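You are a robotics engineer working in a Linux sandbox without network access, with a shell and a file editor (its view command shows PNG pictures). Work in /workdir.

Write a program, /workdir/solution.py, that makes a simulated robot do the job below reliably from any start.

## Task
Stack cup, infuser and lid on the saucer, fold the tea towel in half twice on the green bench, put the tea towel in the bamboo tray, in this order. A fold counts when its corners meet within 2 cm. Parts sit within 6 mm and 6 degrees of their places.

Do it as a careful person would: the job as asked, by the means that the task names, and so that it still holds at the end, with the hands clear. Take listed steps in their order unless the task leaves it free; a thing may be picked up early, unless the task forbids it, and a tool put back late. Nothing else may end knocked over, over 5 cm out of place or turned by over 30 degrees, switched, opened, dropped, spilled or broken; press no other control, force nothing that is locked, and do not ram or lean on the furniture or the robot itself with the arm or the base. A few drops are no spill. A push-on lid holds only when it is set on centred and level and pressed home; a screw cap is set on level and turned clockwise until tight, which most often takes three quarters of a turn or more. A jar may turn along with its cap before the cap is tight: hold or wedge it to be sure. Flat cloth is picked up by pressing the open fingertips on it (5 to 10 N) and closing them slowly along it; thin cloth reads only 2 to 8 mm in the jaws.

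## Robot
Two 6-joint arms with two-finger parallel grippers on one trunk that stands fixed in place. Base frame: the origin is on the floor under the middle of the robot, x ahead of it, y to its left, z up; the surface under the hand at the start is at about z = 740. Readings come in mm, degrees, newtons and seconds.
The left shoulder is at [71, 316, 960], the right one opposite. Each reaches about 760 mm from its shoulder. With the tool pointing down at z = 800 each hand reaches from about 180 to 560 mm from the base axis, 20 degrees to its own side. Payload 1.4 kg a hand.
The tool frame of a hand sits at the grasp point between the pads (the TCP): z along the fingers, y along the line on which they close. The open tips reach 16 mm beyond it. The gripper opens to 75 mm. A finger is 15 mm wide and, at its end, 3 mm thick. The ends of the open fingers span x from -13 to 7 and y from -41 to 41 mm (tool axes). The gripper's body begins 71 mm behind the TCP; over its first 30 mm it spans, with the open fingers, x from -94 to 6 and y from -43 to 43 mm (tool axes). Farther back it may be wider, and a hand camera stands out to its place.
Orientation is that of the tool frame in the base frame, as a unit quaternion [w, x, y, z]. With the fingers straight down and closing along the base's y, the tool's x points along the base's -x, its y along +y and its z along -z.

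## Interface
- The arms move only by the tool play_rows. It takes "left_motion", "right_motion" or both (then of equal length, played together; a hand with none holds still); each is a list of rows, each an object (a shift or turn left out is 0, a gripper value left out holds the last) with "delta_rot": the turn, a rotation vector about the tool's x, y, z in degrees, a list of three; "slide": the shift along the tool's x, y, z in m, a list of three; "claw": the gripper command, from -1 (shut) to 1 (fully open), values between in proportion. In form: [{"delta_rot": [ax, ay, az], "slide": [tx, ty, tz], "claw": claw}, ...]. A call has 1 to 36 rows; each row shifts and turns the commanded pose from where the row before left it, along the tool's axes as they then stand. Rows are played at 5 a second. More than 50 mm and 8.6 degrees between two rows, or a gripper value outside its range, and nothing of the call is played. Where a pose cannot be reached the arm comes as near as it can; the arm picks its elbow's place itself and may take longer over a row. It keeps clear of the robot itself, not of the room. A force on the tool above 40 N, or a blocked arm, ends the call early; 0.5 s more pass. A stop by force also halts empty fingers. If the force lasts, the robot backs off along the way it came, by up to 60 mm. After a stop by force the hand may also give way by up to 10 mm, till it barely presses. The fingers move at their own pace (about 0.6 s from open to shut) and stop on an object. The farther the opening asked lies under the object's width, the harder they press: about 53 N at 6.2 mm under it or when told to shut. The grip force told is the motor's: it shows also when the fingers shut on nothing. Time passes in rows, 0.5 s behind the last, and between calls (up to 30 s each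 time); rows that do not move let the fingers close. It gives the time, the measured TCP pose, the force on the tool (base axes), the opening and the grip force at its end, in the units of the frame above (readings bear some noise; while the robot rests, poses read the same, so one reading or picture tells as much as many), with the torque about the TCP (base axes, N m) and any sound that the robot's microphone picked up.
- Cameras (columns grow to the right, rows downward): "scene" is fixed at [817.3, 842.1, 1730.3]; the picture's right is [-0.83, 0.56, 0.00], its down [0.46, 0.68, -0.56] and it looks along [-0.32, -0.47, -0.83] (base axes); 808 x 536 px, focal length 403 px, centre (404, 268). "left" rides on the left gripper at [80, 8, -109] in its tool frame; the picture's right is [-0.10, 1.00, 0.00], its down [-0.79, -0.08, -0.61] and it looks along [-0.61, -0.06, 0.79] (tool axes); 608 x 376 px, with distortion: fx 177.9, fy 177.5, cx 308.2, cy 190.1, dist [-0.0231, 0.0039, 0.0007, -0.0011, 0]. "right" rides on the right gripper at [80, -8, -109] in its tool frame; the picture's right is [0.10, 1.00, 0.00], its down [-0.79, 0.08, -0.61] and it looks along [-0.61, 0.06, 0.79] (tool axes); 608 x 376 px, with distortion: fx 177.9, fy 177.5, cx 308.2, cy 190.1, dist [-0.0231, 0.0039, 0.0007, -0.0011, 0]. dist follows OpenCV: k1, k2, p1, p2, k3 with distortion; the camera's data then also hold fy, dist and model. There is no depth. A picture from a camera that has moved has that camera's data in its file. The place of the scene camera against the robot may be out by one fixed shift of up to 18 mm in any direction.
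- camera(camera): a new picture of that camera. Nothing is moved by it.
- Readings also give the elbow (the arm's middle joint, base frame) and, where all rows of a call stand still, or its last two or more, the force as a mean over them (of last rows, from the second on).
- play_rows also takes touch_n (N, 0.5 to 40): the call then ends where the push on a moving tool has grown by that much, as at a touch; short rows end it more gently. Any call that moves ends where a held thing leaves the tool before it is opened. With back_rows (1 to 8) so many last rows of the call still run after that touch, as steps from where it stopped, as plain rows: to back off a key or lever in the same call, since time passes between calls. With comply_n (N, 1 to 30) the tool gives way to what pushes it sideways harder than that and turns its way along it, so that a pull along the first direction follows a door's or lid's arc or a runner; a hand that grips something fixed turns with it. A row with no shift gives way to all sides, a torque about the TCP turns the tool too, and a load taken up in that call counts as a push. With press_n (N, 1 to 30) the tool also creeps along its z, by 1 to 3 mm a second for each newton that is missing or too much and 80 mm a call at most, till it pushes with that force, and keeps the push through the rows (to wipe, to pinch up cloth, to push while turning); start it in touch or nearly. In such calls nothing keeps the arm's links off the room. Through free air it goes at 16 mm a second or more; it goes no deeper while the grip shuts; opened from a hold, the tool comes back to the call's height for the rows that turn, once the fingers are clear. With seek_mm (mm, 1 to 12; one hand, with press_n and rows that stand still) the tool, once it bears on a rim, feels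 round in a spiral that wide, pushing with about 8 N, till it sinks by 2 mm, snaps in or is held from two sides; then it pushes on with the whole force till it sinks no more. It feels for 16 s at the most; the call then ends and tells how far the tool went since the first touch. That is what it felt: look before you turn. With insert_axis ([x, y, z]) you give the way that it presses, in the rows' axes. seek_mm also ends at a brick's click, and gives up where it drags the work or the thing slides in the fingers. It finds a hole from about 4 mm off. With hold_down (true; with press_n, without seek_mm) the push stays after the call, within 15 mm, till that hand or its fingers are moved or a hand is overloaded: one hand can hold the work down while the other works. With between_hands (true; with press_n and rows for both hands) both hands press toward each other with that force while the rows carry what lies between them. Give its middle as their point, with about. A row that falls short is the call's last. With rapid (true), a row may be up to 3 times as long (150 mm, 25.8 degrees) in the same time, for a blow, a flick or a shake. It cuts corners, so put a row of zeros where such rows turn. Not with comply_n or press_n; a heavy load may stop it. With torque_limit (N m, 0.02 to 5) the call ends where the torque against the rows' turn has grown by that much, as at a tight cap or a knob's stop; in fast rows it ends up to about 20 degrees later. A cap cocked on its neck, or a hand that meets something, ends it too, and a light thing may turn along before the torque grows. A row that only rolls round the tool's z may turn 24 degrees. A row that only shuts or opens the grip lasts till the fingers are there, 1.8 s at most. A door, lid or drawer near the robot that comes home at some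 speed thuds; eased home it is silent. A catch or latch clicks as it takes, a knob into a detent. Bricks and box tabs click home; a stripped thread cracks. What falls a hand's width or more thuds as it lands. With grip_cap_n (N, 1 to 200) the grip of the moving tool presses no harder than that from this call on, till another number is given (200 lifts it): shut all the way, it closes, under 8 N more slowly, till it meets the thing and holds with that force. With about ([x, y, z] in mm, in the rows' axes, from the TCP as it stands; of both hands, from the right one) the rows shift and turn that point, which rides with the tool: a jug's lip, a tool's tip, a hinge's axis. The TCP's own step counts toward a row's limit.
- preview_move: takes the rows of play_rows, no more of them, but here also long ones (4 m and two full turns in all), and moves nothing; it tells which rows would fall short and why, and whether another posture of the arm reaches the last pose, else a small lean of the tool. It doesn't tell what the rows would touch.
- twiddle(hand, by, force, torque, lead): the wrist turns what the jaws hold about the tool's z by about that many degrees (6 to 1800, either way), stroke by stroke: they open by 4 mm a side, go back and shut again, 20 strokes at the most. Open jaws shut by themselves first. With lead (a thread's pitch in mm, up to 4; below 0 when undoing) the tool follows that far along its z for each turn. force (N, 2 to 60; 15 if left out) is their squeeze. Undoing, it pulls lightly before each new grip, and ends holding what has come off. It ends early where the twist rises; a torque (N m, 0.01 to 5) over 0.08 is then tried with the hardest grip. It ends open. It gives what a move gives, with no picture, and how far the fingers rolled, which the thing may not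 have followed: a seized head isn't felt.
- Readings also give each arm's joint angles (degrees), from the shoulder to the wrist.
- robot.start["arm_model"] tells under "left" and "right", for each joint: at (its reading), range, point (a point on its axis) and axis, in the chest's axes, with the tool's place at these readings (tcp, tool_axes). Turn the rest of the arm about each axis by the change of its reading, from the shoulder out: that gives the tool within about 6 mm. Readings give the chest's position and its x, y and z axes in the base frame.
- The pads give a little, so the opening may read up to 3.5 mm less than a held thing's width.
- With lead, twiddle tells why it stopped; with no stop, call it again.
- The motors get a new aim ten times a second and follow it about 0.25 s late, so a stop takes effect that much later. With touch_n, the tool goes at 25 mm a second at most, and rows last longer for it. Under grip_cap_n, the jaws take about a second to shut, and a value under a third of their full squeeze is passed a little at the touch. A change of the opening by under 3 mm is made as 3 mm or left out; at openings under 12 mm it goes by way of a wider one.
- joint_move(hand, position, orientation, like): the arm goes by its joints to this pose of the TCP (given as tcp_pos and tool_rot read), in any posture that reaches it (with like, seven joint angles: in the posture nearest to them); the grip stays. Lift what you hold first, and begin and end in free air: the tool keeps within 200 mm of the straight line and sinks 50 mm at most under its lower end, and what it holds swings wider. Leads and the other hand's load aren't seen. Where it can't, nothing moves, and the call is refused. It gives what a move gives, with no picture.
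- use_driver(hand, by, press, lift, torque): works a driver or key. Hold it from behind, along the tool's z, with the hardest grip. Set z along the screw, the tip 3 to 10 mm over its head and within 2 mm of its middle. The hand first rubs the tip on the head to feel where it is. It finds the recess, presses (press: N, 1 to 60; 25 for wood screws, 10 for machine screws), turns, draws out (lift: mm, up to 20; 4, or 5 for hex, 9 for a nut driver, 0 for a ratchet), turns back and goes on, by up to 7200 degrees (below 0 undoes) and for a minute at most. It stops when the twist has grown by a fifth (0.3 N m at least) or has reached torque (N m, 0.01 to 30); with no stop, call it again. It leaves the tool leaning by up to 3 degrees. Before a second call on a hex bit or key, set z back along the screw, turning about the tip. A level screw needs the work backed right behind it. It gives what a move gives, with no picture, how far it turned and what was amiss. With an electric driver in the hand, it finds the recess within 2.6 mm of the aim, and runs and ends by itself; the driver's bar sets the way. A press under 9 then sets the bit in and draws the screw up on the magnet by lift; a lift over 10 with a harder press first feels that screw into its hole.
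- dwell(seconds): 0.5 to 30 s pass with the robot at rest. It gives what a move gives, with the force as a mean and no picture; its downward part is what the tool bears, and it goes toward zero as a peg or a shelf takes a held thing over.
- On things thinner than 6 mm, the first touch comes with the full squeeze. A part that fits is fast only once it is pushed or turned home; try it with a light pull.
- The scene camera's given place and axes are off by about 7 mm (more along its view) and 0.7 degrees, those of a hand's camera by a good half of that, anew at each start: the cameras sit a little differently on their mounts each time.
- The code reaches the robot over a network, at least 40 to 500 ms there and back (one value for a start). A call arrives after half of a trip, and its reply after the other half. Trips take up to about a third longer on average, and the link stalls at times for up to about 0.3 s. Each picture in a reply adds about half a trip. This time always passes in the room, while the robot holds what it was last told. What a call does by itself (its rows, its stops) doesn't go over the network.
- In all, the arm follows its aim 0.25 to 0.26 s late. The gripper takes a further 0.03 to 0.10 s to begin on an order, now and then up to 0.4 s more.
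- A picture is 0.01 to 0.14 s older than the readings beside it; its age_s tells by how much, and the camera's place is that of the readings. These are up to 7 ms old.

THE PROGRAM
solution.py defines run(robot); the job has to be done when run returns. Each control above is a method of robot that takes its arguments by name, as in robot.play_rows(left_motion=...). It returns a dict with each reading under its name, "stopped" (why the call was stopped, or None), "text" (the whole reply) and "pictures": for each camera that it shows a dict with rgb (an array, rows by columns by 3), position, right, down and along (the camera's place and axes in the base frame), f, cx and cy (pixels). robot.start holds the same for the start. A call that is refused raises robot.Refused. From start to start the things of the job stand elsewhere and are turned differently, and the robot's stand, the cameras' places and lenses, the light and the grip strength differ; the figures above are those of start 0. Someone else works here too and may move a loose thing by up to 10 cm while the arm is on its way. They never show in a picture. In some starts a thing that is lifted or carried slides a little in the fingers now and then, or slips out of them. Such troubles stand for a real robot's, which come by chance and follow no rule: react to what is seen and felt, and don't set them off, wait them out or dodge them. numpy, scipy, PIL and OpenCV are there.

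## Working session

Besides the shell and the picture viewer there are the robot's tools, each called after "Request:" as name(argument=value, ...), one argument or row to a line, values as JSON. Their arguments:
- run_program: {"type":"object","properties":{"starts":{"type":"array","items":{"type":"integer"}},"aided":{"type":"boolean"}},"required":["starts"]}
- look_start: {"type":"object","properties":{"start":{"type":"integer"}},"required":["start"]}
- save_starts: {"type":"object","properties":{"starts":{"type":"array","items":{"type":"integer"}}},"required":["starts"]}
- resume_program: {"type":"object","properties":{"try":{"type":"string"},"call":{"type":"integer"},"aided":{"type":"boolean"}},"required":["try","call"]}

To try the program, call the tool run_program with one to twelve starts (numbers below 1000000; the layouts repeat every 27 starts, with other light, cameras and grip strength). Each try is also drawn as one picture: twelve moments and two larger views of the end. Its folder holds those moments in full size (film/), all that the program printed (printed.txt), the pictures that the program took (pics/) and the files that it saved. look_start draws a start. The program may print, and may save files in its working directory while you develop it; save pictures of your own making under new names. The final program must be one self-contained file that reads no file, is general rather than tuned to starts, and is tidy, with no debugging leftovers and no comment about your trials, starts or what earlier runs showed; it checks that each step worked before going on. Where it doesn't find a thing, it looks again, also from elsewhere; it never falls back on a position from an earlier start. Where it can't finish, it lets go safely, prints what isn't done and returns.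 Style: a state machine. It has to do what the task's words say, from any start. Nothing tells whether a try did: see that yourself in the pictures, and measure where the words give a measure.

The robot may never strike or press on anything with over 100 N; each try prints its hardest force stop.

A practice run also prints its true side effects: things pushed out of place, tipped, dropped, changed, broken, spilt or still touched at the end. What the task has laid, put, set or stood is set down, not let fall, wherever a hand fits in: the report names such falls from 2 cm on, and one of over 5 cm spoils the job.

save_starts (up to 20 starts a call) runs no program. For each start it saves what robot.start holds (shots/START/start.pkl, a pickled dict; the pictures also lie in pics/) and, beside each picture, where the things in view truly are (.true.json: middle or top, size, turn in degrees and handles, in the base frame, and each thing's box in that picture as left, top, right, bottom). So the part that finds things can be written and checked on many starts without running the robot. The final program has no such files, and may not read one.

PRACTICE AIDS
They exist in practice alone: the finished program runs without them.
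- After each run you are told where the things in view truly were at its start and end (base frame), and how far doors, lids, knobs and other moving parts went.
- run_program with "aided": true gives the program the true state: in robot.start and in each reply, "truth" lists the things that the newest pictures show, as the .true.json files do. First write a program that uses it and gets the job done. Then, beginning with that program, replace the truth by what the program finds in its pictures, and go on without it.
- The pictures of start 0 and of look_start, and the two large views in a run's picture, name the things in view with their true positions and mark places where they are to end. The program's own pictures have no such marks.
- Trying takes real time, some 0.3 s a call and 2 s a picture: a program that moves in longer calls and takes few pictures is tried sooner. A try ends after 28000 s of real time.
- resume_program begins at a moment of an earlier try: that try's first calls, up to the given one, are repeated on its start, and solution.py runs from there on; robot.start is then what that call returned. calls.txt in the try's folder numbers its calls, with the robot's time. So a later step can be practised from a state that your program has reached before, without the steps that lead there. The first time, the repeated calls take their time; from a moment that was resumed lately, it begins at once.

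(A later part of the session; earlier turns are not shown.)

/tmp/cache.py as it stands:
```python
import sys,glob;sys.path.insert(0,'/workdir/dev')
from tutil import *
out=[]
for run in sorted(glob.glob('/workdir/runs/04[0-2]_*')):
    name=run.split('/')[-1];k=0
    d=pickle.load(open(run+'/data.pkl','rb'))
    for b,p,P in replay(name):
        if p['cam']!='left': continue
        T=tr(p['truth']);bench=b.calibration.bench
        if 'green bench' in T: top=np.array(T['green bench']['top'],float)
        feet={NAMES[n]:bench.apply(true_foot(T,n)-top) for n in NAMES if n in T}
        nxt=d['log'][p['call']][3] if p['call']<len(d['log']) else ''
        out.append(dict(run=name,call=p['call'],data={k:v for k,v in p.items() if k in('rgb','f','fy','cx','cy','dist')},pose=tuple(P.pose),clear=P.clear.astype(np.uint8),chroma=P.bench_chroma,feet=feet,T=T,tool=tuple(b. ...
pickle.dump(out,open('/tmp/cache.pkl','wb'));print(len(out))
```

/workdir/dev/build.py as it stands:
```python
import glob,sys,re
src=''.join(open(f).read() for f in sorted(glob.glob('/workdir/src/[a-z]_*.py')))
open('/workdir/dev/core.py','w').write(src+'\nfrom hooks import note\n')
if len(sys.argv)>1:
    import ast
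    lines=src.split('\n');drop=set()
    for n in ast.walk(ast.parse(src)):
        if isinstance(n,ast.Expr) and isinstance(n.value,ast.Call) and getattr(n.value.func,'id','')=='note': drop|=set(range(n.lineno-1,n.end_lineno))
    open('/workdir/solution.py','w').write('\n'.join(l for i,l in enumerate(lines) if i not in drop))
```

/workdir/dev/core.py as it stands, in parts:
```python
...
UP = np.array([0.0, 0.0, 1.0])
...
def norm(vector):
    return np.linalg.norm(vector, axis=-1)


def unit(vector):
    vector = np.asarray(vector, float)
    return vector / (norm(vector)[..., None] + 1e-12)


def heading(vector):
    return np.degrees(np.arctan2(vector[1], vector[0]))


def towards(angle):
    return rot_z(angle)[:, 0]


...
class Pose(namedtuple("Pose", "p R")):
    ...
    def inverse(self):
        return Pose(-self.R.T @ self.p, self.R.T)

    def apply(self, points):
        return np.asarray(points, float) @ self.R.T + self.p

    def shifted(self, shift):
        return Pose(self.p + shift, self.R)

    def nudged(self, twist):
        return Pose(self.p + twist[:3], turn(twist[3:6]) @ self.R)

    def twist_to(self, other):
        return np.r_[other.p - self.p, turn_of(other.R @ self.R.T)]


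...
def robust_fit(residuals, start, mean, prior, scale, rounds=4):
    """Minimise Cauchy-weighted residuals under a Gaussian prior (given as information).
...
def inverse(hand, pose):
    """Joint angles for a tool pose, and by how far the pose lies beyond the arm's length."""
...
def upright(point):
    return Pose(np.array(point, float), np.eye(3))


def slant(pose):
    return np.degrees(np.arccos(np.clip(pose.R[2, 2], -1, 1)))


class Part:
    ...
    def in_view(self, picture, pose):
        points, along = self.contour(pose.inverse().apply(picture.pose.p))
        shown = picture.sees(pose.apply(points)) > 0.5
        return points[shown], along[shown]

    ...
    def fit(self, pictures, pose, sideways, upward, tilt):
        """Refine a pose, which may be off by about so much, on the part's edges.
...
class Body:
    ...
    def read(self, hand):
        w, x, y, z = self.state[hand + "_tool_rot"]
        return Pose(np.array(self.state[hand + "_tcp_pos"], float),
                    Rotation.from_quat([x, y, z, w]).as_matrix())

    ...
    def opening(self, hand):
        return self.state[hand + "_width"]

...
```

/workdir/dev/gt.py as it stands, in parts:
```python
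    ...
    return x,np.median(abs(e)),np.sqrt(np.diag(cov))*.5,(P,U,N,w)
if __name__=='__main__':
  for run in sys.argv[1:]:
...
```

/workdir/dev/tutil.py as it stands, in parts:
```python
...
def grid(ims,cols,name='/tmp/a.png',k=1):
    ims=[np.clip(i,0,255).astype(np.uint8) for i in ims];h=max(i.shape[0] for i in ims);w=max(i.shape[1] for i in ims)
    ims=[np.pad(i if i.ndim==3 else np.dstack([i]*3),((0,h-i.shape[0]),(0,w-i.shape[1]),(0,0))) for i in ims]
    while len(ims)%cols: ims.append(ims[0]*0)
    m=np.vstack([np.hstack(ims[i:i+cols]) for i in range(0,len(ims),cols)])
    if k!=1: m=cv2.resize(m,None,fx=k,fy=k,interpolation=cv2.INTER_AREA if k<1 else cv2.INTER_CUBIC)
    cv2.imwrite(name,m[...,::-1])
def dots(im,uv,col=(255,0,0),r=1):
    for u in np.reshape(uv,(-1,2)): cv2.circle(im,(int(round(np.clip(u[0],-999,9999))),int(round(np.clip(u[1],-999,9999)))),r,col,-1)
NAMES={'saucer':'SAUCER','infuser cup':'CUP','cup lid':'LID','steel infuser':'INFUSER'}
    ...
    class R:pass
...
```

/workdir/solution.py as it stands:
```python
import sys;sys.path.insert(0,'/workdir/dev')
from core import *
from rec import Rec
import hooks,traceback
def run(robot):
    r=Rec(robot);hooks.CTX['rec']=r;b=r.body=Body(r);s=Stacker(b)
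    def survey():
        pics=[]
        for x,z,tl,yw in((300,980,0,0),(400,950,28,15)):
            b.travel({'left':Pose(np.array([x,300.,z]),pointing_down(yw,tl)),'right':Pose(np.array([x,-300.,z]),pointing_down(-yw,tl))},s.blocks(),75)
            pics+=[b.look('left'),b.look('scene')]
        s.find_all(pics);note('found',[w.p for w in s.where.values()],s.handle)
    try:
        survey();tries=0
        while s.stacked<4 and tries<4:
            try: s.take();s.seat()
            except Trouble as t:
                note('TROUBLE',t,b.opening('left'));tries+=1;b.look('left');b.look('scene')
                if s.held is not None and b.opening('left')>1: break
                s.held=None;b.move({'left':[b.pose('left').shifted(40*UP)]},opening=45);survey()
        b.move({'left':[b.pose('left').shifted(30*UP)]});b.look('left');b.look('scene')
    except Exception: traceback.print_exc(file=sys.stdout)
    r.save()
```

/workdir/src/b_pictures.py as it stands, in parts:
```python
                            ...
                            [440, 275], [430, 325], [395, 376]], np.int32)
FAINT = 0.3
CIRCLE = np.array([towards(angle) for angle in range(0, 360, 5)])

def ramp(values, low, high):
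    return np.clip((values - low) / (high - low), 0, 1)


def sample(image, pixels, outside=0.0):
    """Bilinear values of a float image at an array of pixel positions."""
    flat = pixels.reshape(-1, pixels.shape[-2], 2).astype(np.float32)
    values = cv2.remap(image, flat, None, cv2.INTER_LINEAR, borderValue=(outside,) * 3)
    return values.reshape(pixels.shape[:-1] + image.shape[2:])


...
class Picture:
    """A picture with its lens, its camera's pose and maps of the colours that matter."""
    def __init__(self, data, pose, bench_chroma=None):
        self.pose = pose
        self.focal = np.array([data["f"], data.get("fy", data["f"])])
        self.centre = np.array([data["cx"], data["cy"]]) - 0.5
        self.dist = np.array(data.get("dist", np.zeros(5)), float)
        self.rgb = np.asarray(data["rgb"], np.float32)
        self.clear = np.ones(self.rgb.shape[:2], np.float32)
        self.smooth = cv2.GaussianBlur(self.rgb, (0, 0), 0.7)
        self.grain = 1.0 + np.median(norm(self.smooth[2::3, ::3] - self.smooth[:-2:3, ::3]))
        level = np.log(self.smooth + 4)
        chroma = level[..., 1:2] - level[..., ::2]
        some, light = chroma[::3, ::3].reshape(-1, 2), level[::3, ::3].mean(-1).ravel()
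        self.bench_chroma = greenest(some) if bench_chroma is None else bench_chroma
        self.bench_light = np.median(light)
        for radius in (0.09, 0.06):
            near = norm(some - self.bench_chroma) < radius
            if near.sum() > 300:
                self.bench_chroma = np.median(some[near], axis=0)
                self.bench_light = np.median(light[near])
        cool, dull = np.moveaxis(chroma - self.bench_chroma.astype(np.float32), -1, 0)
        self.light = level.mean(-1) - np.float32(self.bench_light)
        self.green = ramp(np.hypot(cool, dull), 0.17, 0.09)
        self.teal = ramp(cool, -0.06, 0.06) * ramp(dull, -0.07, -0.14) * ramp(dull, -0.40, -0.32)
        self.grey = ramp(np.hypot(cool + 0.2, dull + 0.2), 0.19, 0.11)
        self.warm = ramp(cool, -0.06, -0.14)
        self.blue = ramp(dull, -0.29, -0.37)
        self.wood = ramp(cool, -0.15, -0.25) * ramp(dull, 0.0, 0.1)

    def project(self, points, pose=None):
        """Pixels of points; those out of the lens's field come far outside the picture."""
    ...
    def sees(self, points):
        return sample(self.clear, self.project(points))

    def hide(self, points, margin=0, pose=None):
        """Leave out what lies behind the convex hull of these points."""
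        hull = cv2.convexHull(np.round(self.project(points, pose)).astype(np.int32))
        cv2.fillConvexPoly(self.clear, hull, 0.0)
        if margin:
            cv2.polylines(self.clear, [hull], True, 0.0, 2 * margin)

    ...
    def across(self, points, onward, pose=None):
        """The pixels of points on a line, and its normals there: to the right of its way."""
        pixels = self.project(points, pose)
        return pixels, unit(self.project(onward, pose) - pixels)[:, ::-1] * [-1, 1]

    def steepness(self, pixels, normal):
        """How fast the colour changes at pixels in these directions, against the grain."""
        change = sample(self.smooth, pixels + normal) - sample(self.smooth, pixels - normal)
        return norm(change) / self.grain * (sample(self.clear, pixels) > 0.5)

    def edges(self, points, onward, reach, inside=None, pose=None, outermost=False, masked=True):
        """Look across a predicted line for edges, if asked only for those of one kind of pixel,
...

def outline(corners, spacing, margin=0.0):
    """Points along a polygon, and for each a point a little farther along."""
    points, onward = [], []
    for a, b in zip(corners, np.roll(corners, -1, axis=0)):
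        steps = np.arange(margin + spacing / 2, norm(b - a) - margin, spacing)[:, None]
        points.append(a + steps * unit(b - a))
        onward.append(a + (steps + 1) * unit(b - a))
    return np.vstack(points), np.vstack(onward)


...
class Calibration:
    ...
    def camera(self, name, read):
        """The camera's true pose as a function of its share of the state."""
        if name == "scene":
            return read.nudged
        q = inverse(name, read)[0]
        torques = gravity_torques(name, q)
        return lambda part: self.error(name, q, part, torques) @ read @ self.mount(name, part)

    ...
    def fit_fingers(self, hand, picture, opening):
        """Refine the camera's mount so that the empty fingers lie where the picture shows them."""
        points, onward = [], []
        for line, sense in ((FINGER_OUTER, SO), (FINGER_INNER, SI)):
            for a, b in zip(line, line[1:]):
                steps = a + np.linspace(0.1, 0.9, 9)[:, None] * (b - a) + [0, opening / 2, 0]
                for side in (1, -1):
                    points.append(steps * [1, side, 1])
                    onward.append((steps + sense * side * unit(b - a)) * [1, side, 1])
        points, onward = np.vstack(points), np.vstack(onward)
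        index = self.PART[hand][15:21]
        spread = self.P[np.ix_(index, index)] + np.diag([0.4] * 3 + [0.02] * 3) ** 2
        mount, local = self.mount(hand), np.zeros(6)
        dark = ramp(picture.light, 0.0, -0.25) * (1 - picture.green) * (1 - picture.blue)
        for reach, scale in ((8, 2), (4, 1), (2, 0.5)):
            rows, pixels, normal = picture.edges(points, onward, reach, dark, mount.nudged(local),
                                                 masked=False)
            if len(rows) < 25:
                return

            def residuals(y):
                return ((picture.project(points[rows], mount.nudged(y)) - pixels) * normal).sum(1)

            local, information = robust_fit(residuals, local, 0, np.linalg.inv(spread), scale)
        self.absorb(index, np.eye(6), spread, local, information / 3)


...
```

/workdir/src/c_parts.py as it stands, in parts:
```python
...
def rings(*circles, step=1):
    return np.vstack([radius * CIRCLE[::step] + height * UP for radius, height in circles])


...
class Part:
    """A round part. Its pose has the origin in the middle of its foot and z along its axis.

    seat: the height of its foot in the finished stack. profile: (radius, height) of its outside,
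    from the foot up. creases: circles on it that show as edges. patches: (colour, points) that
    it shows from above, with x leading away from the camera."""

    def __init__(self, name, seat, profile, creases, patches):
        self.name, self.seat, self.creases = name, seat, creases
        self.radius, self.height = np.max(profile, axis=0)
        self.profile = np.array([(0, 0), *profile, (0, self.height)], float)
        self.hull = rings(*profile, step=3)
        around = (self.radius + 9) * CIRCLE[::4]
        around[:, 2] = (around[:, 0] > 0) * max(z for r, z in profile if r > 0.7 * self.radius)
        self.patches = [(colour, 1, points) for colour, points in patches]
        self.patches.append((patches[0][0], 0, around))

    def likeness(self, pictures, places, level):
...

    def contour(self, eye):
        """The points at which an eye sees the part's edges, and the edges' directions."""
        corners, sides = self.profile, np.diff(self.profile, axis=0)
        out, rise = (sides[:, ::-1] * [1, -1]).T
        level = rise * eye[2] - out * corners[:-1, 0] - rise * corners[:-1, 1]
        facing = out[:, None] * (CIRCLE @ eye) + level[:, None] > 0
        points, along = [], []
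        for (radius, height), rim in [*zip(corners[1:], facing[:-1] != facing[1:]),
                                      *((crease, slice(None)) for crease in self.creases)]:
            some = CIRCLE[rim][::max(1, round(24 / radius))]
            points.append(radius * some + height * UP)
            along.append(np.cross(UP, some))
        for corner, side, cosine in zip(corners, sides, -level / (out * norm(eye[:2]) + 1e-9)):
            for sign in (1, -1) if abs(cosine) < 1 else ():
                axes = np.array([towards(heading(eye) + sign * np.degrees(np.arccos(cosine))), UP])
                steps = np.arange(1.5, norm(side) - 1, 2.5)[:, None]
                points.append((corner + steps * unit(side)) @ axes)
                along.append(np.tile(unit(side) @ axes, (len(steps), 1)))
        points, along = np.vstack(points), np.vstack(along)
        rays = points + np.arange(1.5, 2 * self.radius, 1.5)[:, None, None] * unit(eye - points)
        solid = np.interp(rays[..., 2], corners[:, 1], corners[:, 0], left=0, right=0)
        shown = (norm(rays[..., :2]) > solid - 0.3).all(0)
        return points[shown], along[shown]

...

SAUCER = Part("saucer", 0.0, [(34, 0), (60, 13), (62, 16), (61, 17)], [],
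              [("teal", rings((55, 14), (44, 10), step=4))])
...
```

```bash
cd /workdir; sed -i 's/(FINGER_OUTER, SO), (FINGER_INNER, SI)/(FINGER_OUTER, -1), (FINGER_INNER, 1)/' src/b_pictures.py; python3 dev/build.py; cp /tmp/cache.pkl /tmp/cache0.pkl; python3 /tmp/cache.py
cat > dev/ev.py <<'E'
"""Offline check of the part fits on /tmp/cache.pkl."""
import sys;sys.path.insert(0,'/workdir/dev')
from tutil import *
import core
C=pickle.load(open('/tmp/cache.pkl','rb'))
TN={v:k for k,v in NAMES.items()}
def cases(name,far=260):
    part=getattr(core,name)
    for c in C:
        if name not in c['feet']: continue
        foot=c['feet'][name];pose=Pose(*c['pose'])
        if norm(foot+part.height*UP-pose.p)>far or c['T'][TN[name]]['tilt']>8: continue
        P=Picture(c['data'],pose,c['chroma']);P.clear=c['clear'].astype(np.float32)
        if P.sees(upright(foot).apply(part.hull)).mean()<.4: continue
        covered=False
        for o,f in c['feet'].items():
            op=getattr(core,o)
            if o!=name and (norm(f[:2]-foot[:2])<25 and f[2]>foot[2]+2 or norm(f[:2]-foot[:2])>=25 and norm(f-pose.p)<norm(foot-pose.p)):
                op.hide([P],upright(f));covered|=norm(f[:2]-foot[:2])<25 and f[2]-foot[2]<part.height
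            if o!=name and norm(f[:2]-foot[:2])<25 and f[2]<foot[2]-2 and name=='INFUSER' and foot[2]-f[2]<72 and o=='CUP': pass
        if covered and name!='SAUCER': continue
        held=norm(Pose(*c['tool']).p-(foot+part.height*UP))<50 and c['w']<{'CUP':9,'INFUSER':70,'LID':20,'SAUCER':0}[name]
        yield c,P,part,foot,held
def show(P,part,pose,k=4,half=62):
    cc=P.project(pose.apply([[0,0,part.height/2]]))[0].astype(int);o=cc-half
    im=np.pad(np.clip(P.rgb*1.25*(.6+.4*P.clear[...,None]),0,255).astype(np.uint8),((200,200),(200,200),(0,0)))[o[1]+200:o[1]+200+2*half,o[0]+200:o[0]+200+2*half]
    im=cv2.resize(im,None,fx=k,fy=k,interpolation=cv2.INTER_CUBIC);f=lambda uv:(uv-o+.5)*k-.5
    pts,al=part.in_view(P,pose)
    dots(im,f(P.project(pose.apply(pts))),(255,255,0),1);dots(im,f(P.edges(pose.apply(pts),pose.apply(pts+al),2)[1]),(255,0,0),1)
    return np.ascontiguousarray(im[::-1,::-1])
if __name__=='__main__':
    rng=np.random.default_rng(0);ims=[]
    for name in sys.argv[1].split(','):
        E=[];t0=time.time()
        for c,P,part,foot,held in cases(name):
            fits=[part.fit([P],upright(foot+rng.uniform(-1,1,3)*[4,4,2]),8,4,4 if held else 1) for _ in range(2)]
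            false=max(part.fit([P],upright(foot+d*towards(rng.uniform(0,360))),8,4,1)[1] for d in(25,50))
            pose,share=fits[0];d=pose.p+pose.R[:,2]*part.height/2-foot-part.height/2*UP;aw=unit(np.r_[(foot-P.pose.p)[:2],0])
            el=np.degrees(np.arctan2((P.pose.p-foot)[2]-part.height,norm((P.pose.p-foot)[:2])))
            E.append([d@aw,d@np.cross(UP,aw),d[2],share,false,norm(fits[0][0].p-fits[1][0].p),held,el,slant(pose)])
            if E[-1][5]>1.5 or norm(d)>6 or share<.5: print(name,c['run'],c['call'],np.array(E[-1]));ims.append(show(P,part,pose,3))
        E=np.array(E);print(name,len(E),'t/fit',round((time.time()-t0)/len(E)/4,3))
        for h in(0,1):
            e=E[E[:,6]==h]
            if len(e): print(' held' if h else ' free',len(e),'mean',e[:,:3].mean(0),'sd',e[:,:3].std(0),'share',np.percentile(e[:,3],[0,10,50]),'false',np.percentile(e[:,4],[50,90,100]),'rep',np.percentile(e[:,5],[50,90]))
    if ims: grid(ims[:16],4)
E
python3 dev/ev.py SAUCER,CUP,INFUSER,LID
```

```text
249
SAUCER 042_start12 54 [ 1.19 -0.66  0.54  0.68  0.    2.69  0.   53.87  0.03]
SAUCER 042_start17 89 [ 1.36  1.51 -0.38  0.88  0.42  3.1   0.   55.19  0.04]
SAUCER 042_start23 25 [-0.78 -7.05  1.54  0.92  0.28  0.52  0.   63.37  0.13]
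SAUCER 042_start23 29 [-0.4  -6.8   2.84  0.98  0.41  0.35  0.   59.72  0.04]
SAUCER 042_start23 32 [-1.2  -5.89  2.16  0.98  0.43  0.37  0.   60.63  0.1 ]
SAUCER 042_start23 35 [-0.44 -5.92  2.55  0.96  0.38  0.05  0.   60.    0.04]
SAUCER 042_start23 38 [-0.82 -5.94  1.35  0.98  0.29  0.24  0.   57.24  0.06]
SAUCER 92 t/fit 0.011
 free 92 mean [-1.12  0.05  0.92] sd [1.01 1.94 0.98] share [0.68 0.89 0.96] false [0.45 0.56 0.65] rep [0.19 0.64]
CUP 040_start2 19 [-0.65 -2.25  2.67  0.68  0.42  2.7   1.   48.4   1.7 ]
CUP 041_start2 24 [ 5.76 -5.96  1.35  0.58  0.52  5.05  1.   54.04  2.74]
CUP 041_start2 28 [ 4.04 -1.43  2.32  0.59  0.34  5.24  1.   48.9   1.95]
CUP 041_start2 31 [ 2.33 -0.82  0.12  0.56  0.42  4.74  1.   47.24  1.96]
CUP 042_start1 12 [-2.9  -1.77  1.96  0.78  0.44  2.19  0.   59.78  0.26]
CUP 042_start12 51 [-0.85 -0.92  2.23  0.73  0.42  3.34  0.   37.13  0.6 ]
CUP 042_start20 21 [-0.14  0.62  2.44  0.74  0.37  4.51  1.   49.57  1.29]
CUP 042_start23 22 [ 6.58 -2.12 -2.78  0.69  0.42  0.11  1.   48.12  0.64]
CUP 042_start23 25 [ 1.94 -5.36  2.43  0.54  0.34  6.41  1.   46.71  2.  ]
CUP 042_start23 29 [ 0.69 -8.25  3.12  0.68  0.37  0.23  1.   45.23  0.31]
CUP 042_start23 32 [-0.6  -8.15  3.61  0.75  0.51  2.45  1.   44.88  0.4 ]
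CUP 042_start23 35 [ 0.12 -7.49  4.23  0.7   0.43  0.15  1.   45.    0.37]
CUP 042_start23 38 [-0.76 -7.59  1.32  0.72  0.52  2.19  1.   43.66  0.53]
CUP 042_start23 41 [-1.23 -6.28  4.29  0.86  0.54  0.24  0.   54.42  0.64]
CUP 042_start26 21 [-1.28 -2.26  2.18  0.77  0.49  9.46  1.   45.72  0.05]
CUP 042_start3 38 [-1.01  2.51  6.1   0.81  0.24  1.65  1.   53.15  1.73]
CUP 106 t/fit 0.019
 free 53 mean [-1.18 -0.01  2.14] sd [1.43 1.38 1.26] share [0.64 0.72 0.81] false [0.42 0.56 0.67] rep [0.24 0.81]
 held 53 mean [-0.27 -0.69  1.96] sd [1.81 2.76 1.42] share [0.54 0.63 0.8 ] false [0.42 0.52 0.59] rep [0.17 4.15]
INFUSER 041_start10 35 [ 5.9   1.88 -1.99  0.59  0.47  0.12  0.   25.85  0.24]
INFUSER 041_start10 37 [ 0.09  1.66 -0.02  0.84  0.39  5.68  1.   12.32  0.72]
INFUSER 041_start2 38 [ 0.92 -0.06 -0.12  0.88  0.42  1.59  0.   47.82  0.69]
INFUSER 041_start2 52 [ 3.53 -0.23 -0.45  0.65  0.35  2.23  1.   34.9   2.64]
INFUSER 042_start1 42 [ 0.74 -0.6  -1.94  0.63  0.31  2.97  1.   53.23  1.2 ]
INFUSER 042_start1 51 [ 0.14 -0.43  0.12  0.66  0.33  3.95  1.   52.16  2.28]
INFUSER 042_start1 77 [-0.06  1.08  0.88  0.59  0.5   1.64  1.   32.    1.21]
INFUSER 042_start12 37 [ 5.52 -0.25 -2.82  0.62  0.4   0.57  0.   32.63  0.63]
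INFUSER 042_start12 47 [ 6.04  0.27  0.43  0.78  0.69  0.02  1.   12.27  0.84]
INFUSER 042_start17 35 [ 3.74  0.9  -3.05  0.73  0.47  2.48  0.   44.34  0.44]
INFUSER 042_start17 37 [ 5.48  1.43 -3.13  0.62  0.39  0.25  0.   34.08  0.22]
INFUSER 042_start17 55 [ 3.21  2.3   0.46  0.61  0.42  4.29  1.   29.52  0.2 ]
INFUSER 042_start20 50 [ 3.54  2.43 -0.92  0.72  0.47  5.24  1.   18.29  1.23]
INFUSER 042_start23 45 [10.55  1.71 -0.36  0.9   0.8   0.18  0.   14.46  0.26]
INFUSER 042_start23 47 [ 6.67  4.86 -0.55  0.61  0.38  4.93  0.   -2.42  0.71]
INFUSER 042_start23 48 [11.1   3.37 -0.41  0.87  0.39  3.91  0.   -2.37  0.4 ]
INFUSER 042_start23 62 [10.44  3.   -0.68  0.78  0.73  0.22  0.   18.05  0.13]
INFUSER 042_start23 64 [10.91  2.94 -0.4   0.82  0.69  6.74  0.   -0.34  0.33]
INFUSER 042_start23 65 [10.84  2.95 -0.31  0.82  0.47  0.97  0.   -0.3   0.24]
INFUSER 042_start23 79 [ 9.94  2.29 -0.29  0.84  0.35  4.92  0.   17.48  0.29]
INFUSER 042_start23 81 [10.09  1.8  -0.24  0.8   0.78  0.04  0.    1.16  0.58]
INFUSER 042_start23 82 [ 1.85  3.65 -0.1   0.66  0.7   8.71  0.    1.19  0.25]
INFUSER 042_start23 96 [ 3.61  0.87  2.1   0.6   0.4   6.86  0.   17.49  0.56]
INFUSER 042_start23 98 [4.1  2.73 0.26 0.57 0.43 6.11 0.   1.13 0.86]
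INFUSER 042_start23 99 [5.41 2.66 0.24 0.68 0.56 5.05 0.   1.2  1.05]
INFUSER 042_start26 86 [ 1.59  1.44 -1.17  0.59  0.33  1.79  1.   41.59  2.99]
INFUSER 042_start3 56 [-0.01  2.02 -0.73  0.81  0.52  4.88  0.   11.62  0.23]
INFUSER 042_start3 57 [ 4.49  2.24 -1.27  0.79  0.43  5.32  0.   11.72  0.58]
INFUSER 042_start3 71 [-0.28  2.3  -0.    0.76  0.52  2.35  0.   26.02  0.29]
INFUSER 042_start3 74 [ 4.77  2.33 -0.99  0.77  0.41  5.22  0.   11.14  0.66]
INFUSER 042_start3 91 [-0.46  0.78 -0.13  0.88  0.44  5.3   0.   10.13  0.32]
INFUSER 85 t/fit 0.024
 free 57 mean [ 2.7   0.73 -0.21] sd [3.57 1.85 1.38] share [0.55 0.6  0.77] false [0.44 0.58 0.8 ] rep [0.35 5.25]
 held 28 mean [ 2.49  0.7  -0.49] sd [1.83 1.2  1.26] share [0.51 0.59 0.69] false [0.42 0.53 0.69] rep [0.34 4.05]
LID 041_start2 87 [-6.2  -3.74 -1.46  0.52  0.4   1.06  1.   53.77  1.23]
LID 042_start1 58 [ 2.82  1.08 -0.6   0.9   0.47  2.68  0.   39.19  0.39]
LID 042_start1 71 [ 3.45 -0.31  2.17  0.7   0.59  1.59  1.   19.79  0.89]
LID 042_start17 64 [ 7.94  0.82 -0.27  0.79  0.5   0.4   0.   13.28  0.88]
LID 042_start17 66 [ 6.57  1.28  0.81  0.78  0.51  0.6   0.   13.5   1.05]
LID 042_start17 75 [5.93 3.15 1.6  0.79 0.47 3.07 1.   8.91 3.47]
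LID 042_start17 87 [ 5.75  2.1  -1.2   0.89  0.52  0.06  0.   29.88  0.37]
LID 042_start26 43 [ 6.6   1.4  -1.43  0.83  0.39  0.74  0.   32.64  0.71]
LID 042_start26 52 [ 6.47  0.95 -1.28  0.81  0.52  0.41  0.   32.87  0.71]
LID 66 t/fit 0.017
 free 50 mean [1.7  1.29 0.26] sd [2.35 0.77 1.33] share [0.64 0.81 0.92] false [0.41 0.51 0.58] rep [0.32 0.68]
 held 16 mean [0.23 1.19 0.92] sd [2.58 1.68 1.12] share [0.52 0.72 0.79] false [0.43 0.55 0.65] rep [0.34 1.34]
```

```bash
cd /workdir; cat > /tmp/ov.py <<'E'
import sys;sys.path.insert(0,'/workdir/dev')
from ev import *
ims=[]
for spec in sys.argv[1:]:
    name,calls=spec.split(':');want=[(r.split('/')[0],int(r.split('/')[1])) for r in calls.split(',')]
    for c,P,part,foot,held in cases(name):
        if any(c['run'].endswith('start'+r) and c['call']==k for r,k in want):
            fs=[part.fit([P],upright(foot+np.random.uniform(-3,3,3)),8,4,4 if held else 1) for _ in range(6)];pose,sh=max(fs,key=lambda f:f[1])
            im=show(P,part,pose,4,58);cv2.putText(im,f"{c['run'][9:]}/{c['call']} {sh:.2f}",(4,14),0,.5,(255,255,0),1);ims.append(im)
grid(ims,3)
E
python3 /tmp/ov.py INFUSER:3/56,23/47,17/37,1/42 CUP:26/21,23/25,1/12 LID:17/64,26/43
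```

```text
(no output)
```

View /tmp/a.png

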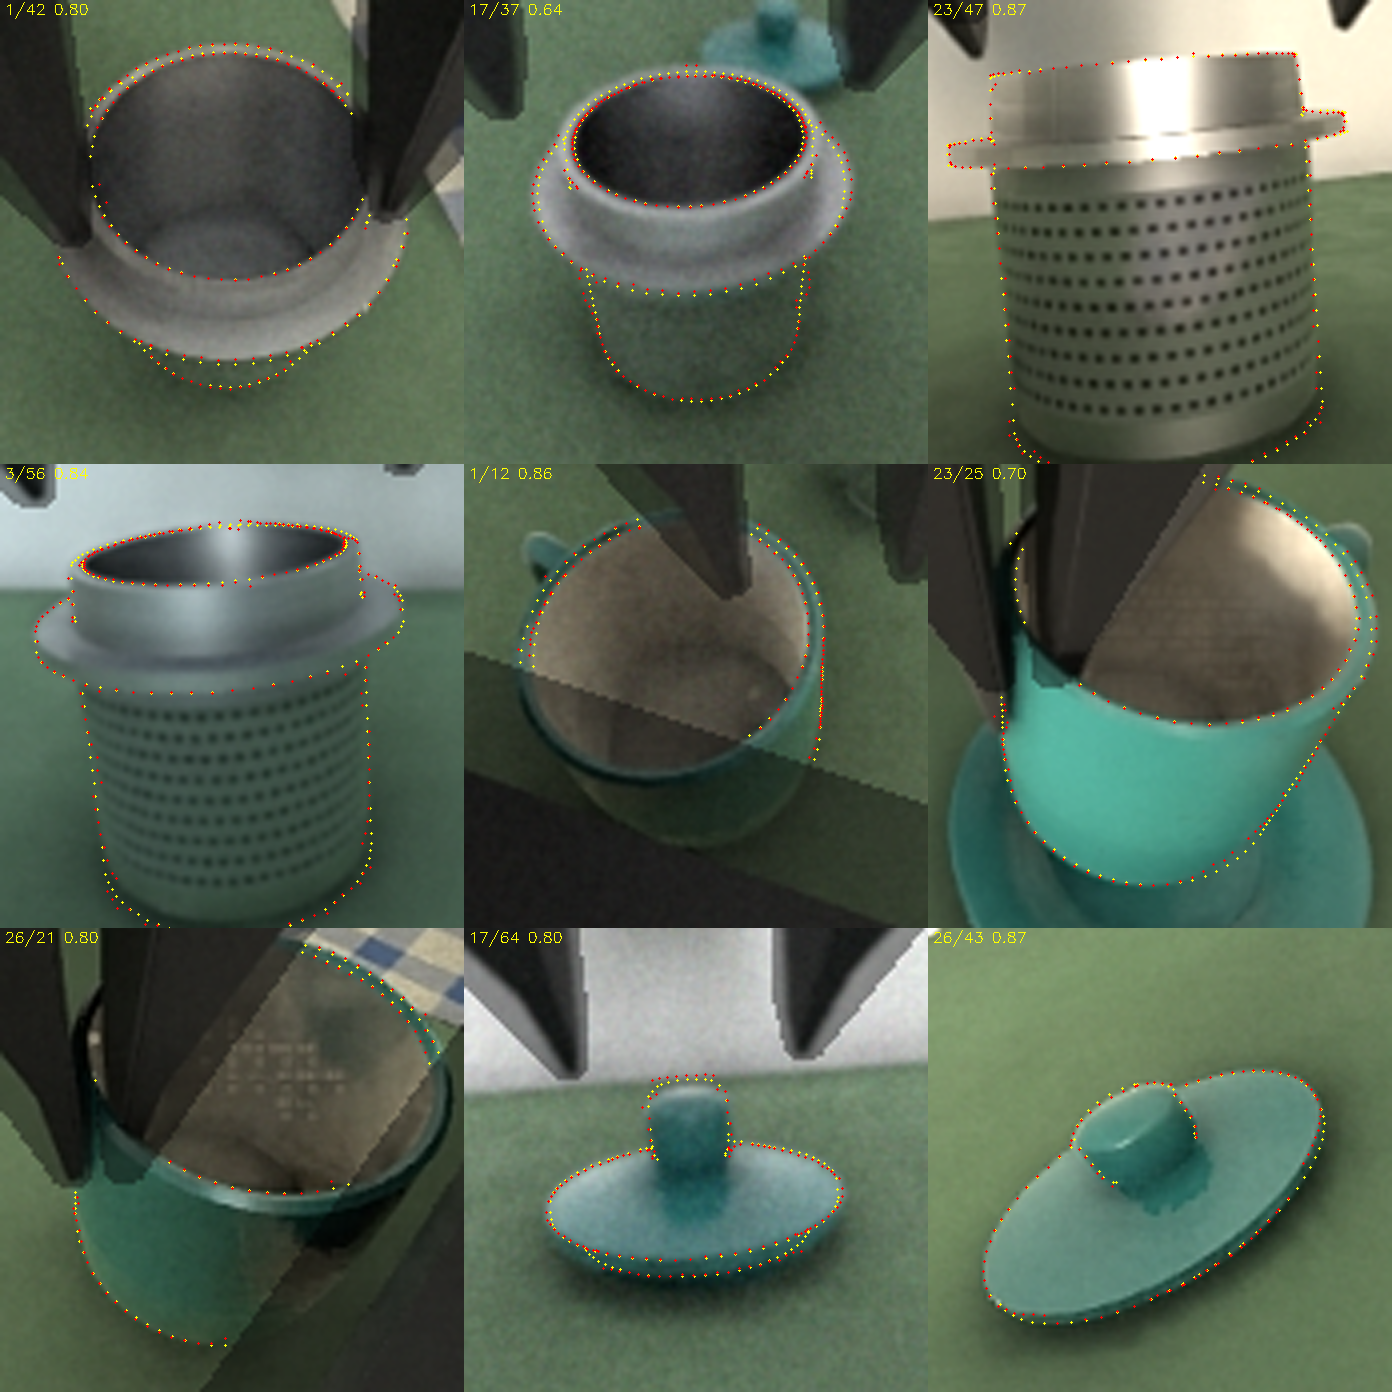

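```bash
cd /workdir; python3 - <<'E'
s=open('src/b_pictures.py').read()
a=s.index('    def steepness(');b=s.index('def outline(')
s=s[:a]+'''    def edginess(self, pixels, normal, inside):
        """How much pixels lie on an edge across these normals, with one kind of pixel behind it."""
        change = sample(self.smooth, pixels + normal) - sample(self.smooth, pixels - normal)
        step = sample(inside, pixels - 1.5 * normal) - sample(inside, pixels + 1.5 * normal)
        return np.sqrt(norm(change)) * (ANY_EDGE + np.clip(step, 0, 1)) * sample(self.clear, pixels)

    def edges(self, points, onward, reach, inside, pose=None, outermost=False, strict=True):
        """Look across a predicted line for edges with one kind of pixel on their left; unless
        strict, others will do too. onward holds points a little farther along the line.

        Returns which points found their edge, the edges' pixels and the line's normals."""
        pixels, normal = self.across(points, onward, pose)
        along = normal[:, ::-1] * [1, -1]
        offsets = np.arange(-2 * reach - 10, 2 * reach + 11) / 2
        lines = pixels[:, None] + offsets[None, :, None] * normal[:, None]

        def band(image):
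            return sum(sample(image, lines + k * along[:, None]) for k in (-1, 0, 1)) / 3

        slope = norm(gaussian_filter1d(band(self.rgb), 1.4, axis=1, order=1))
        share = uniform_filter1d(band(inside), 3, axis=1)
        step = np.clip(np.roll(share, 4, axis=1) - np.roll(share, -4, axis=1), 0, 1)
        valid = (slope >= np.roll(slope, 1, axis=1)) & (slope > np.roll(slope, -1, axis=1))
        valid &= (abs(offsets) <= reach) & (slope > 1)
        valid &= uniform_filter1d(band(self.clear), 13 if strict else 7, axis=1) > 0.99
        valid &= (step > 0.4) | (not strict) & (slope > FAINT * self.grain)
        score = valid * np.sqrt(slope) * (ANY_EDGE + step)
        score *= np.exp(offsets / 6 if outermost else -0.5 * (offsets / reach) ** 2)
        rows = np.flatnonzero(valid.any(1))
        best = score[rows].argmax(1)
        a, b, c = (slope[rows, best + k] for k in (-1, 0, 1))
        found = offsets[best] + 0.25 * (a - c) / (a - 2 * b + c - 1e-9)
        return rows, pixels[rows] + found[:, None] * normal[rows], normal[rows]


'''+s[b:]
s=s.replace('FAINT = 0.3\n','FAINT = 0.7\nANY_EDGE = 0.3\n')
s=s.replace('''mount.nudged(local),
                                                 masked=False)''','mount.nudged(local))')
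s=s.replace('''        self.light = level.mean(-1) - np.float32(self.bench_light)
        self.green = ramp(np.hypot(cool, dull), 0.17, 0.09)
''','''        self.dark = np.float32(self.bench_light) - level.mean(-1)
        self.green = ramp(np.hypot(cool, dull), 0.17, 0.09)
        self.foreign = 1 - self.green
''').replace('ramp(picture.light, 0.0, -0.25) * (1 - picture.green)','ramp(picture.dark, 0.0, 0.25) * picture.foreign')
open('src/b_pictures.py','w').write(s)

s=open('src/c_parts.py').read()
s=s.replace('''    seat: the height of its foot in the finished stack. profile: (radius, height) of its outside,
    from the foot up. creases: circles on it that show as edges. patches: (colour, points) that
    it shows from above, with x leading away from the camera."""

    def __init__(self, name, seat, profile, creases, patches):
        self.name, self.seat, self.creases = name, seat, creases
''','''    seat: the height of its foot in the finished stack. profile: (radius, height) of its outside,
    from the foot up. patches: (colour, points) that it shows from above, with x leading away
    from the camera. mouth: the colour and radius of its opening."""

    def __init__(self, name, seat, colour, profile, patches, mouth=None):
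        self.name, self.seat, self.colour, self.mouth = name, seat, colour, mouth
''')
a=s.index('    def contour(');b=s.index('    def hide(')
s=s[:a]+'''    def silhouette(self, eye):
        """The points at which an eye sees the part end, and the outline's ways there."""
        corners, sides = self.profile, np.diff(self.profile, axis=0)
        out, rise = (sides[:, ::-1] * [1, -1]).T
        level = rise * eye[2] - out * corners[:-1, 0] - rise * corners[:-1, 1]
        facing = (out[:, None] * (CIRCLE @ eye) + level[:, None] > 0).astype(int)
        points, along = [], []
        for (radius, height), sense in zip(corners[1:], np.diff(facing, axis=0)):
            some = np.flatnonzero(sense)[::max(1, round(24 / radius))]
            points.append(radius * CIRCLE[some] + height * UP)
            along.append(sense[some, None] * np.cross(UP, CIRCLE[some]))
        for corner, side, cosine in zip(corners, sides, -level / (out * norm(eye[:2]) + 1e-9)):
            for sense in (1, -1) if abs(cosine) < 1 else ():
                axes = np.array([towards(heading(eye) + sense * np.degrees(np.arccos(cosine))), UP])
                steps = np.arange(1.5, norm(side) - 1, 2.5)[:, None]
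                points.append((corner + steps * unit(side)) @ axes)
                along.append(np.tile(sense * unit(side) @ axes, (len(steps), 1)))
        points, along = np.vstack(points), np.vstack(along)
        rays = points + np.arange(1.5, 2 * self.radius, 1.5)[:, None, None] * unit(eye - points)
        solid = np.interp(rays[..., 2], corners[:, 1], corners[:, 0], left=0, right=0)
        shown = (norm(rays[..., :2]) > solid - 0.3).all(0)
        return points[shown], along[shown]

    def lines(self, pictures, pose):
        """The lines that the part would show: for each its picture, its points, points a little
        farther along, and the map of the colour that lies inside it."""
        for picture in pictures:
            eye = pose.inverse().apply(picture.pose.p)
            lines = [(self.colour, *self.silhouette(eye))]
            if self.mouth and eye[2] > self.height + 10:
                lines.append((self.mouth[0], rings((self.mouth[1], self.height)),
                              np.cross(UP, CIRCLE)))
            for colour, points, along in lines:
                shown = picture.sees(pose.apply(points)) > 0.5
                if shown.any():
                    yield picture, points[shown], (points + along)[shown], getattr(picture, colour)

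    def align(self, pictures, pose, sideways, upward):
        """Shift a pose, by up to so much, to where the part's lines meet the strongest edges."""
        limits = np.array([sideways, sideways, upward])
        steps = [np.arange(-(limit // 1.5), limit // 1.5 + 1) * 1.5 for limit in limits]
        shifts = np.stack(np.meshgrid(*steps), -1).reshape(-1, 3)
        score = np.ones(len(shifts))
        for picture, points, onward, inside in self.lines(pictures, pose):
            normal = picture.across(pose.apply(points), pose.apply(onward))[1]
            pixels = picture.project(pose.apply(points) + shifts[:, None])
            score += picture.edginess(pixels, normal, inside).sum(1)
        return pose.shifted(shifts[np.argmax(score * (1 - 0.04 * norm(shifts / limits) ** 2))])

    def fit(self, pictures, pose, sideways, upward, tilt):
        """Refine a pose, which may be off by about so much, on the part's edges.

        Returns the pose and the share of the lines in view that bears it out."""
        prior = np.diag((np.array([sideways, sideways, upward, tilt, tilt, 0.01]) / 2) ** -2)
        middle = upright(0.7 * self.height * UP)

        def moved(twist):
            return (pose @ middle).nudged(twist) @ middle.inverse()

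        def residuals(twist):
            return np.concatenate([
                ((picture.project(moved(twist).apply(points)) - pixels) * normal).sum(1)
                for picture, points, pixels, normal in found])

        twist = pose.twist_to(self.align(pictures, pose, sideways, upward))
        for reach, scale in ((3, 1.5), (2, 1.0), (2, 0.6)):
            found, seen, guess = [], 0, moved(twist)
            for picture, points, onward, inside in self.lines(pictures, guess):
                rows, *edges = picture.edges(guess.apply(points), guess.apply(onward), reach,
                                             inside, strict=False)
                found.append((picture, points[rows], *edges))
                seen += len(points)
            if sum(len(edges[1]) for edges in found) < 12:
                return pose, 0.0
            twist = robust_fit(residuals, twist, 0, prior, scale)[0]
        return moved(twist), (abs(residuals(twist)) < 1).sum() / seen

'''+s[b:]
a=s.index('SAUCER = Part');b=s.index('STACK = ')
s=s[:a]+'''SAUCER = Part("saucer", 0.0, "teal", [(34, 0), (60, 13), (62, 16), (61, 17)],
              [("teal", rings((55, 14), (44, 10), step=4))])
CUP = Part("cup", 5.0, "teal", [(30, 0), (35, 10), (35.5, 70), (34.5, 72)],
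           [("warm", rings((22, 72), (8, 72), step=8)),
            ("teal", np.vstack([34 * CIRCLE[24:49:4] + z * UP for z in (35, 50, 65)]))],
           ("warm", 32.0))
INFUSER = Part("infuser", 33.0, "foreign",
               [(24, 0), (26.5, 3), (28.5, 44), (36, 44), (36, 47), (28.5, 47), (28.5, 58)],
               [("grey", rings((31, 46), step=4)), ("grey", rings((16, 58), step=8))],
               ("dark", 25.5))
LID = Part("lid", 85.0, "teal",
           [(24, 0), (24, 6), (31, 6), (31, 9), (20, 13), (7.5, 15), (8.5, 18), (8.5, 29), (6.5, 31)],
           [("teal", rings((25, 8), (13, 12), step=6))])
'''+s[b:]
open('src/c_parts.py','w').write(s)
s=open('dev/ev.py').read()
s=s.replace('''    pts,al=part.in_view(P,pose)
    dots(im,f(P.project(pose.apply(pts))),(255,255,0),1);dots(im,f(P.edges(pose.apply(pts),pose.apply(pts+al),2)[1]),(255,0,0),1)''','''    for _,pts,on,ins in part.lines([P],pose):
        dots(im,f(P.project(pose.apply(pts))),(255,255,0),1);dots(im,f(P.edges(pose.apply(pts),pose.apply(on),2,ins,strict=False)[1]),(255,0,0),1)''')
s=s.replace("if E[-1][5]>1.5 or norm(d)>6 or share<.5: print","if len(sys.argv)>2 and (E[-1][5]>1.5 or share<.45): print")
open('dev/ev.py','w').write(s)
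E
python3 dev/build.py; python3 - <<'E'
import sys;sys.path.insert(0,'/workdir/dev')
from ev import *
c,P,part,foot,held=list(cases('INFUSER'))[3];pose=upright(foot)
for _,pts,on,ins in part.lines([P],pose):
    px,n=P.across(pose.apply(pts),pose.apply(on));print((((px-px.mean(0))*n).sum(1)>0).mean())
E
python3 /tmp/cache.py;python3 dev/ev.py SAUCER,CUP,INFUSER,LID
```

```text
0.9794520547945206
1.0
249
SAUCER 92 t/fit 0.011
 free 92 mean [-1.18  0.04  0.96] sd [1.06 1.92 1.  ] share [0.74 0.88 0.96] false [0.21 0.33 0.75] rep [0.18 0.63]
CUP 107 t/fit 0.021
 free 53 mean [-1.45 -0.05  2.84] sd [1.51 1.42 1.05] share [0.67 0.71 0.82] false [0.25 0.36 0.58] rep [0.18 0.67]
 held 54 mean [-0.22 -0.81  2.19] sd [2.12 2.92 1.39] share [0.42 0.63 0.79] false [0.23 0.32 0.37] rep [0.16 1.14]
INFUSER 85 t/fit 0.023
 free 57 mean [1.29 0.31 0.77] sd [3.66 2.44 1.31] share [0.4  0.57 0.77] false [0.26 0.51 0.76] rep [0.13 6.36]
 held 28 mean [0.21 0.76 1.06] sd [1.2  1.19 1.33] share [0.49 0.54 0.67] false [0.33 0.43 0.64] rep [0.12 0.38]
LID 66 t/fit 0.015
 free 50 mean [1.06 1.27 0.43] sd [1.62 0.78 1.21] share [0.68 0.79 0.89] false [0.21 0.29 0.35] rep [0.3  0.55]
 held 16 mean [0.98 1.48 0.42] sd [1.71 1.   1.41] share [0.59 0.63 0.79] false [0.25 0.49 0.52] rep [0.53 1.72]
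```

```bash
cd /workdir; cat > dev/shape.py <<'E'
import sys;sys.path.insert(0,'/workdir/dev')
from ev import *
name=sys.argv[1];old=getattr(core,name)
M={'SAUCER':(lambda a,b,c,d,e:([(34,0),(a,b),(62,c),(d,17)],None),[60,13,16,61,0]),
 'CUP':(lambda a,b,c,d,e,f,g:([(a,0),(b,c),(35.5,g),(35.5,d),(e,72)],('warm',f)),[30,35,10,70,34.5,32,30]),
 'INFUSER':(lambda a,b,c,d,e,f,g,h:([(a,0),(b,3),(c,d),(36,d),(36,e),(f,e),(g,58)],('dark',h)),[24,26.5,28.5,44,47,28.5,28.5,25.5]),
 'LID':(lambda a,b,c,d,e,f,g,h,i:([(a,0),(a,b),(31,b),(31,c),(20,d),(e,15),(f,18),(g,h),(i,31)],None),[24,6,9,13,7.5,8.5,8.5,29,6.5])}[name]
def make(x):
    prof,m=M[0](*x);p=Part(old.name,old.seat,old.colour,prof,[('teal',rings((5,5)))],m);return p
D=[]
for c,P,part,foot,held in cases(name,215):
    pose,sh=max((part.fit([P],upright(foot+np.random.uniform(-3,3,3)),8,4,4 if held else .5) for _ in range(4)),key=lambda f:f[1])
    if sh>.55: D.append([P,pose,foot,held])
D=D[::max(1,len(D)//40)]
def cost(x,keep=False):
    p=make(x);cs=[];dz=[]
    for d in D:
        P,pose,foot,held=d;pose,_=p.fit([P],pose,1.4,1.4,1 if held else .1);r=[];n=0
        for _,pts,on,ins in p.lines([P],pose):
            rows,px,nr=P.edges(pose.apply(pts),pose.apply(on),2,ins,strict=False);r+=list(((P.project(pose.apply(pts[rows]))-px)*nr).sum(1));n+=len(pts)
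        r=np.minimum(abs(np.array(r)),1.5);cs.append((np.log1p((r/.4)**2).sum()+(n-len(r))*np.log1p((1.5/.4)**2))/n)
        if not held: dz.append(pose.p[2]-foot[2])
        if keep: d[1]=pose
    return np.mean(cs),np.median(dz)
x=np.array(M[1],float)
for step in(.8,.4,.4,.2):
    cost(x,True);best,dz=cost(x,True);best,dz=cost(x)
    for i in range(len(x)):
        for s in(step,-step):
            moved=False
            for _ in range(4):
                y=x.copy();y[i]+=s;c_,z=cost(y)
                if c_<best-.002: x,best,dz,moved=y,c_,z,True
                else: break
            if moved: break
    print(name,len(D),x,round(best,3),round(dz,2),flush=True)
E
(python3 dev/shape.py CUP; python3 dev/shape.py SAUCER) > /tmp/s1.txt 2>&1 & (python3 dev/shape.py INFUSER;python3 dev/shape.py LID) > /tmp/s2.txt 2>&1; wait; cat /tmp/s1.txt /tmp/s2.txt
```

```text
CUP 50 [30.8 33.4  7.6 72.4 35.3 32.  30. ] 0.648 2.43
CUP 50 [30.4 33.4  7.6 72.4 35.3 32.  30. ] 0.625 2.42
CUP 50 [30.4 33.4  7.6 72.4 35.3 32.  30. ] 0.622 2.46
CUP 50 [30.4 33.2  7.6 72.4 35.3 32.  30. ] 0.611 2.44
SAUCER 43 [60.  13.  16.  61.8  0. ] 0.241 0.7
SAUCER 43 [60.  13.  16.  61.8  0. ] 0.229 0.53
SAUCER 43 [60.  13.  16.  61.8  0. ] 0.229 0.48
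SAUCER 43 [60.  13.  16.  61.8  0. ] 0.229 0.46
INFUSER 41 [23.2 26.5 29.3 44.  47.  29.3 28.5 26.3] 0.974 0.52
INFUSER 41 [24.4 26.5 29.3 44.  47.  29.3 28.9 26.3] 0.884 0.21
INFUSER 41 [24.4 26.5 29.3 44.  47.  29.3 28.9 26.3] 0.885 0.08
INFUSER 41 [24.4 26.5 29.5 43.8 47.  29.3 29.1 26.3] 0.869 0.01
LID 42 [24.8  6.   9.  12.2  8.3  8.5  8.5 29.   5.7] 0.718 1.17
LID 42 [25.2  6.   9.  12.2  8.7  8.5  8.5 29.   5.3] 0.698 1.18
LID 42 [25.2  6.   9.  12.2  8.7  8.5  8.5 29.   5.3] 0.69 1.17
LID 42 [25.2  6.   9.  12.2  8.7  8.5  8.5 29.   5.3] 0.686 1.17
```

```bash
cd /workdir; python3 - <<'E'
s=open('src/c_parts.py').read()
s=s.replace('[(34, 0), (60, 13), (62, 16), (61, 17)]','[(34, 0), (60, 13), (62.2, 16), (62, 17)]')
s=s.replace('[(30, 0), (35, 10), (35.5, 70), (34.5, 72)]','[(31, 0), (34, 7), (36, 35), (36, 72)]').replace('("warm", 32.0)','("warm", 32.5)')
s=s.replace('[(24, 0), (26.5, 3), (28.5, 44), (36, 44), (36, 47), (28.5, 47), (28.5, 58)]','[(24.4, 0), (26.5, 3), (29.3, 44), (36, 44), (36, 47), (29.3, 47), (29.2, 58)]').replace('("dark", 25.5)','("dark", 26.3)')
s=s.replace('''LID = Part("lid", 85.0, "teal",
           [(24, 0), (24, 6), (31, 6), (31, 9), (20, 13), (7.5, 15), (8.5, 18), (8.5, 29), (6.5, 31)],''','''LID = Part("lid", 84.5, "teal",
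           [(25, 0), (25, 6.5), (31, 6.5), (31, 9.5), (20, 13), (8.5, 15), (8.5, 29), (5.5, 31)],''')
open('src/c_parts.py','w').write(s)
E
python3 dev/build.py; python3 dev/ev.py SAUCER,CUP,INFUSER,LID v
```

```text
SAUCER 042_start12 54 [ 0.7  -0.53 -0.25  0.68  0.    2.84  0.   53.83  0.03]
SAUCER 042_start17 89 [ 0.81  1.52 -0.96  0.88  0.    3.05  0.   55.2   0.04]
SAUCER 92 t/fit 0.012
 free 92 mean [-0.85  0.04  0.1 ] sd [1.06 1.92 1.  ] share [0.68 0.89 0.96] false [0.21 0.35 0.58] rep [0.18 0.64]
CUP 041_start2 21 [ 3.62 -4.02  1.94  0.63  0.21  4.16  1.   49.13  1.42]
CUP 041_start2 24 [ 4.58 -5.    3.16  0.48  0.21  2.13  1.   54.05  3.47]
CUP 042_start17 19 [ 6.98  1.44 -1.07  0.61  0.09  4.31  1.   50.74  1.63]
CUP 042_start23 25 [ 3.05 -5.6   0.28  0.48  0.14  6.9   1.   46.7   1.27]
CUP 042_start3 35 [ 5.61  4.07 -0.91  0.57  0.24  7.11  1.   52.55  0.99]
CUP 107 t/fit 0.024
 free 54 mean [-0.4  -0.06  0.79] sd [1.5  1.41 1.05] share [0.78 0.81 0.89] false [0.22 0.37 0.52] rep [0.13 0.46]
 held 53 mean [ 0.22 -0.76  1.43] sd [2.33 2.67 1.53] share [0.48 0.61 0.85] false [0.22 0.34 0.51] rep [0.12 1.34]
INFUSER 041_start2 84 [-0.1   0.31  3.5   0.88  0.24  2.15  1.   61.49  2.22]
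INFUSER 042_start23 45 [ 6.68  2.58  0.53  0.69  0.29  5.37  0.   14.44  0.8 ]
INFUSER 042_start23 47 [13.23  3.6  -0.41  0.87  0.21  4.75  0.   -2.41  0.17]
INFUSER 042_start23 62 [11.35  2.94 -1.01  0.85  0.56  4.97  0.   18.07  0.05]
INFUSER 042_start23 64 [13.42  3.12 -0.4   0.9   0.23 20.34  0.   -0.33  0.08]
INFUSER 042_start23 65 [-1.57 -9.44 -0.5   0.4   0.38 17.56  0.   -0.3   0.51]
INFUSER 042_start23 81 [-0.79  4.91 -0.38  0.38  0.59 13.84  0.    1.17  0.27]
INFUSER 042_start23 82 [ 2.24  4.27 -0.28  0.42  0.25 10.61  0.    1.21  0.06]
INFUSER 042_start23 96 [ 8.06  0.16  0.7   0.7   0.3   3.62  0.   17.56  0.96]
INFUSER 042_start23 98 [-0.99  4.69 -0.41  0.41  0.37 14.16  0.    1.15  0.34]
INFUSER 042_start23 99 [-1.14  4.55 -0.22  0.41  0.3   6.29  0.    1.22  0.31]
INFUSER 042_start26 52 [ 0.81  1.74 -0.22  0.77  0.26  3.35  1.   29.85  0.32]
INFUSER 042_start26 55 [ 4.28  0.33 -1.92  0.7   0.34  6.43  1.   28.85  0.62]
INFUSER 85 t/fit 0.027
 free 57 mean [1.83 0.58 0.13] sd [3.47 2.49 0.97] share [0.38 0.61 0.8 ] false [0.28 0.51 0.92] rep [0.07 5.74]
 held 28 mean [0.73 0.71 0.63] sd [1.44 1.2  1.26] share [0.47 0.55 0.73] false [0.31 0.44 0.57] rep [0.12 1.33]
LID 041_start10 22 [ 2.11  2.33 -1.89  0.82  0.25  1.98  0.   48.28  0.34]
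LID 66 t/fit 0.017
 free 50 mean [1.04 1.28 0.1 ] sd [1.62 0.79 1.21] share [0.69 0.82 0.91] false [0.2  0.27 0.36] rep [0.29 0.5 ]
 held 16 mean [0.46 1.43 0.7 ] sd [1.38 1.1  1.03] share [0.69 0.73 0.83] false [0.26 0.4  0.46] rep [0.38 0.86]
```

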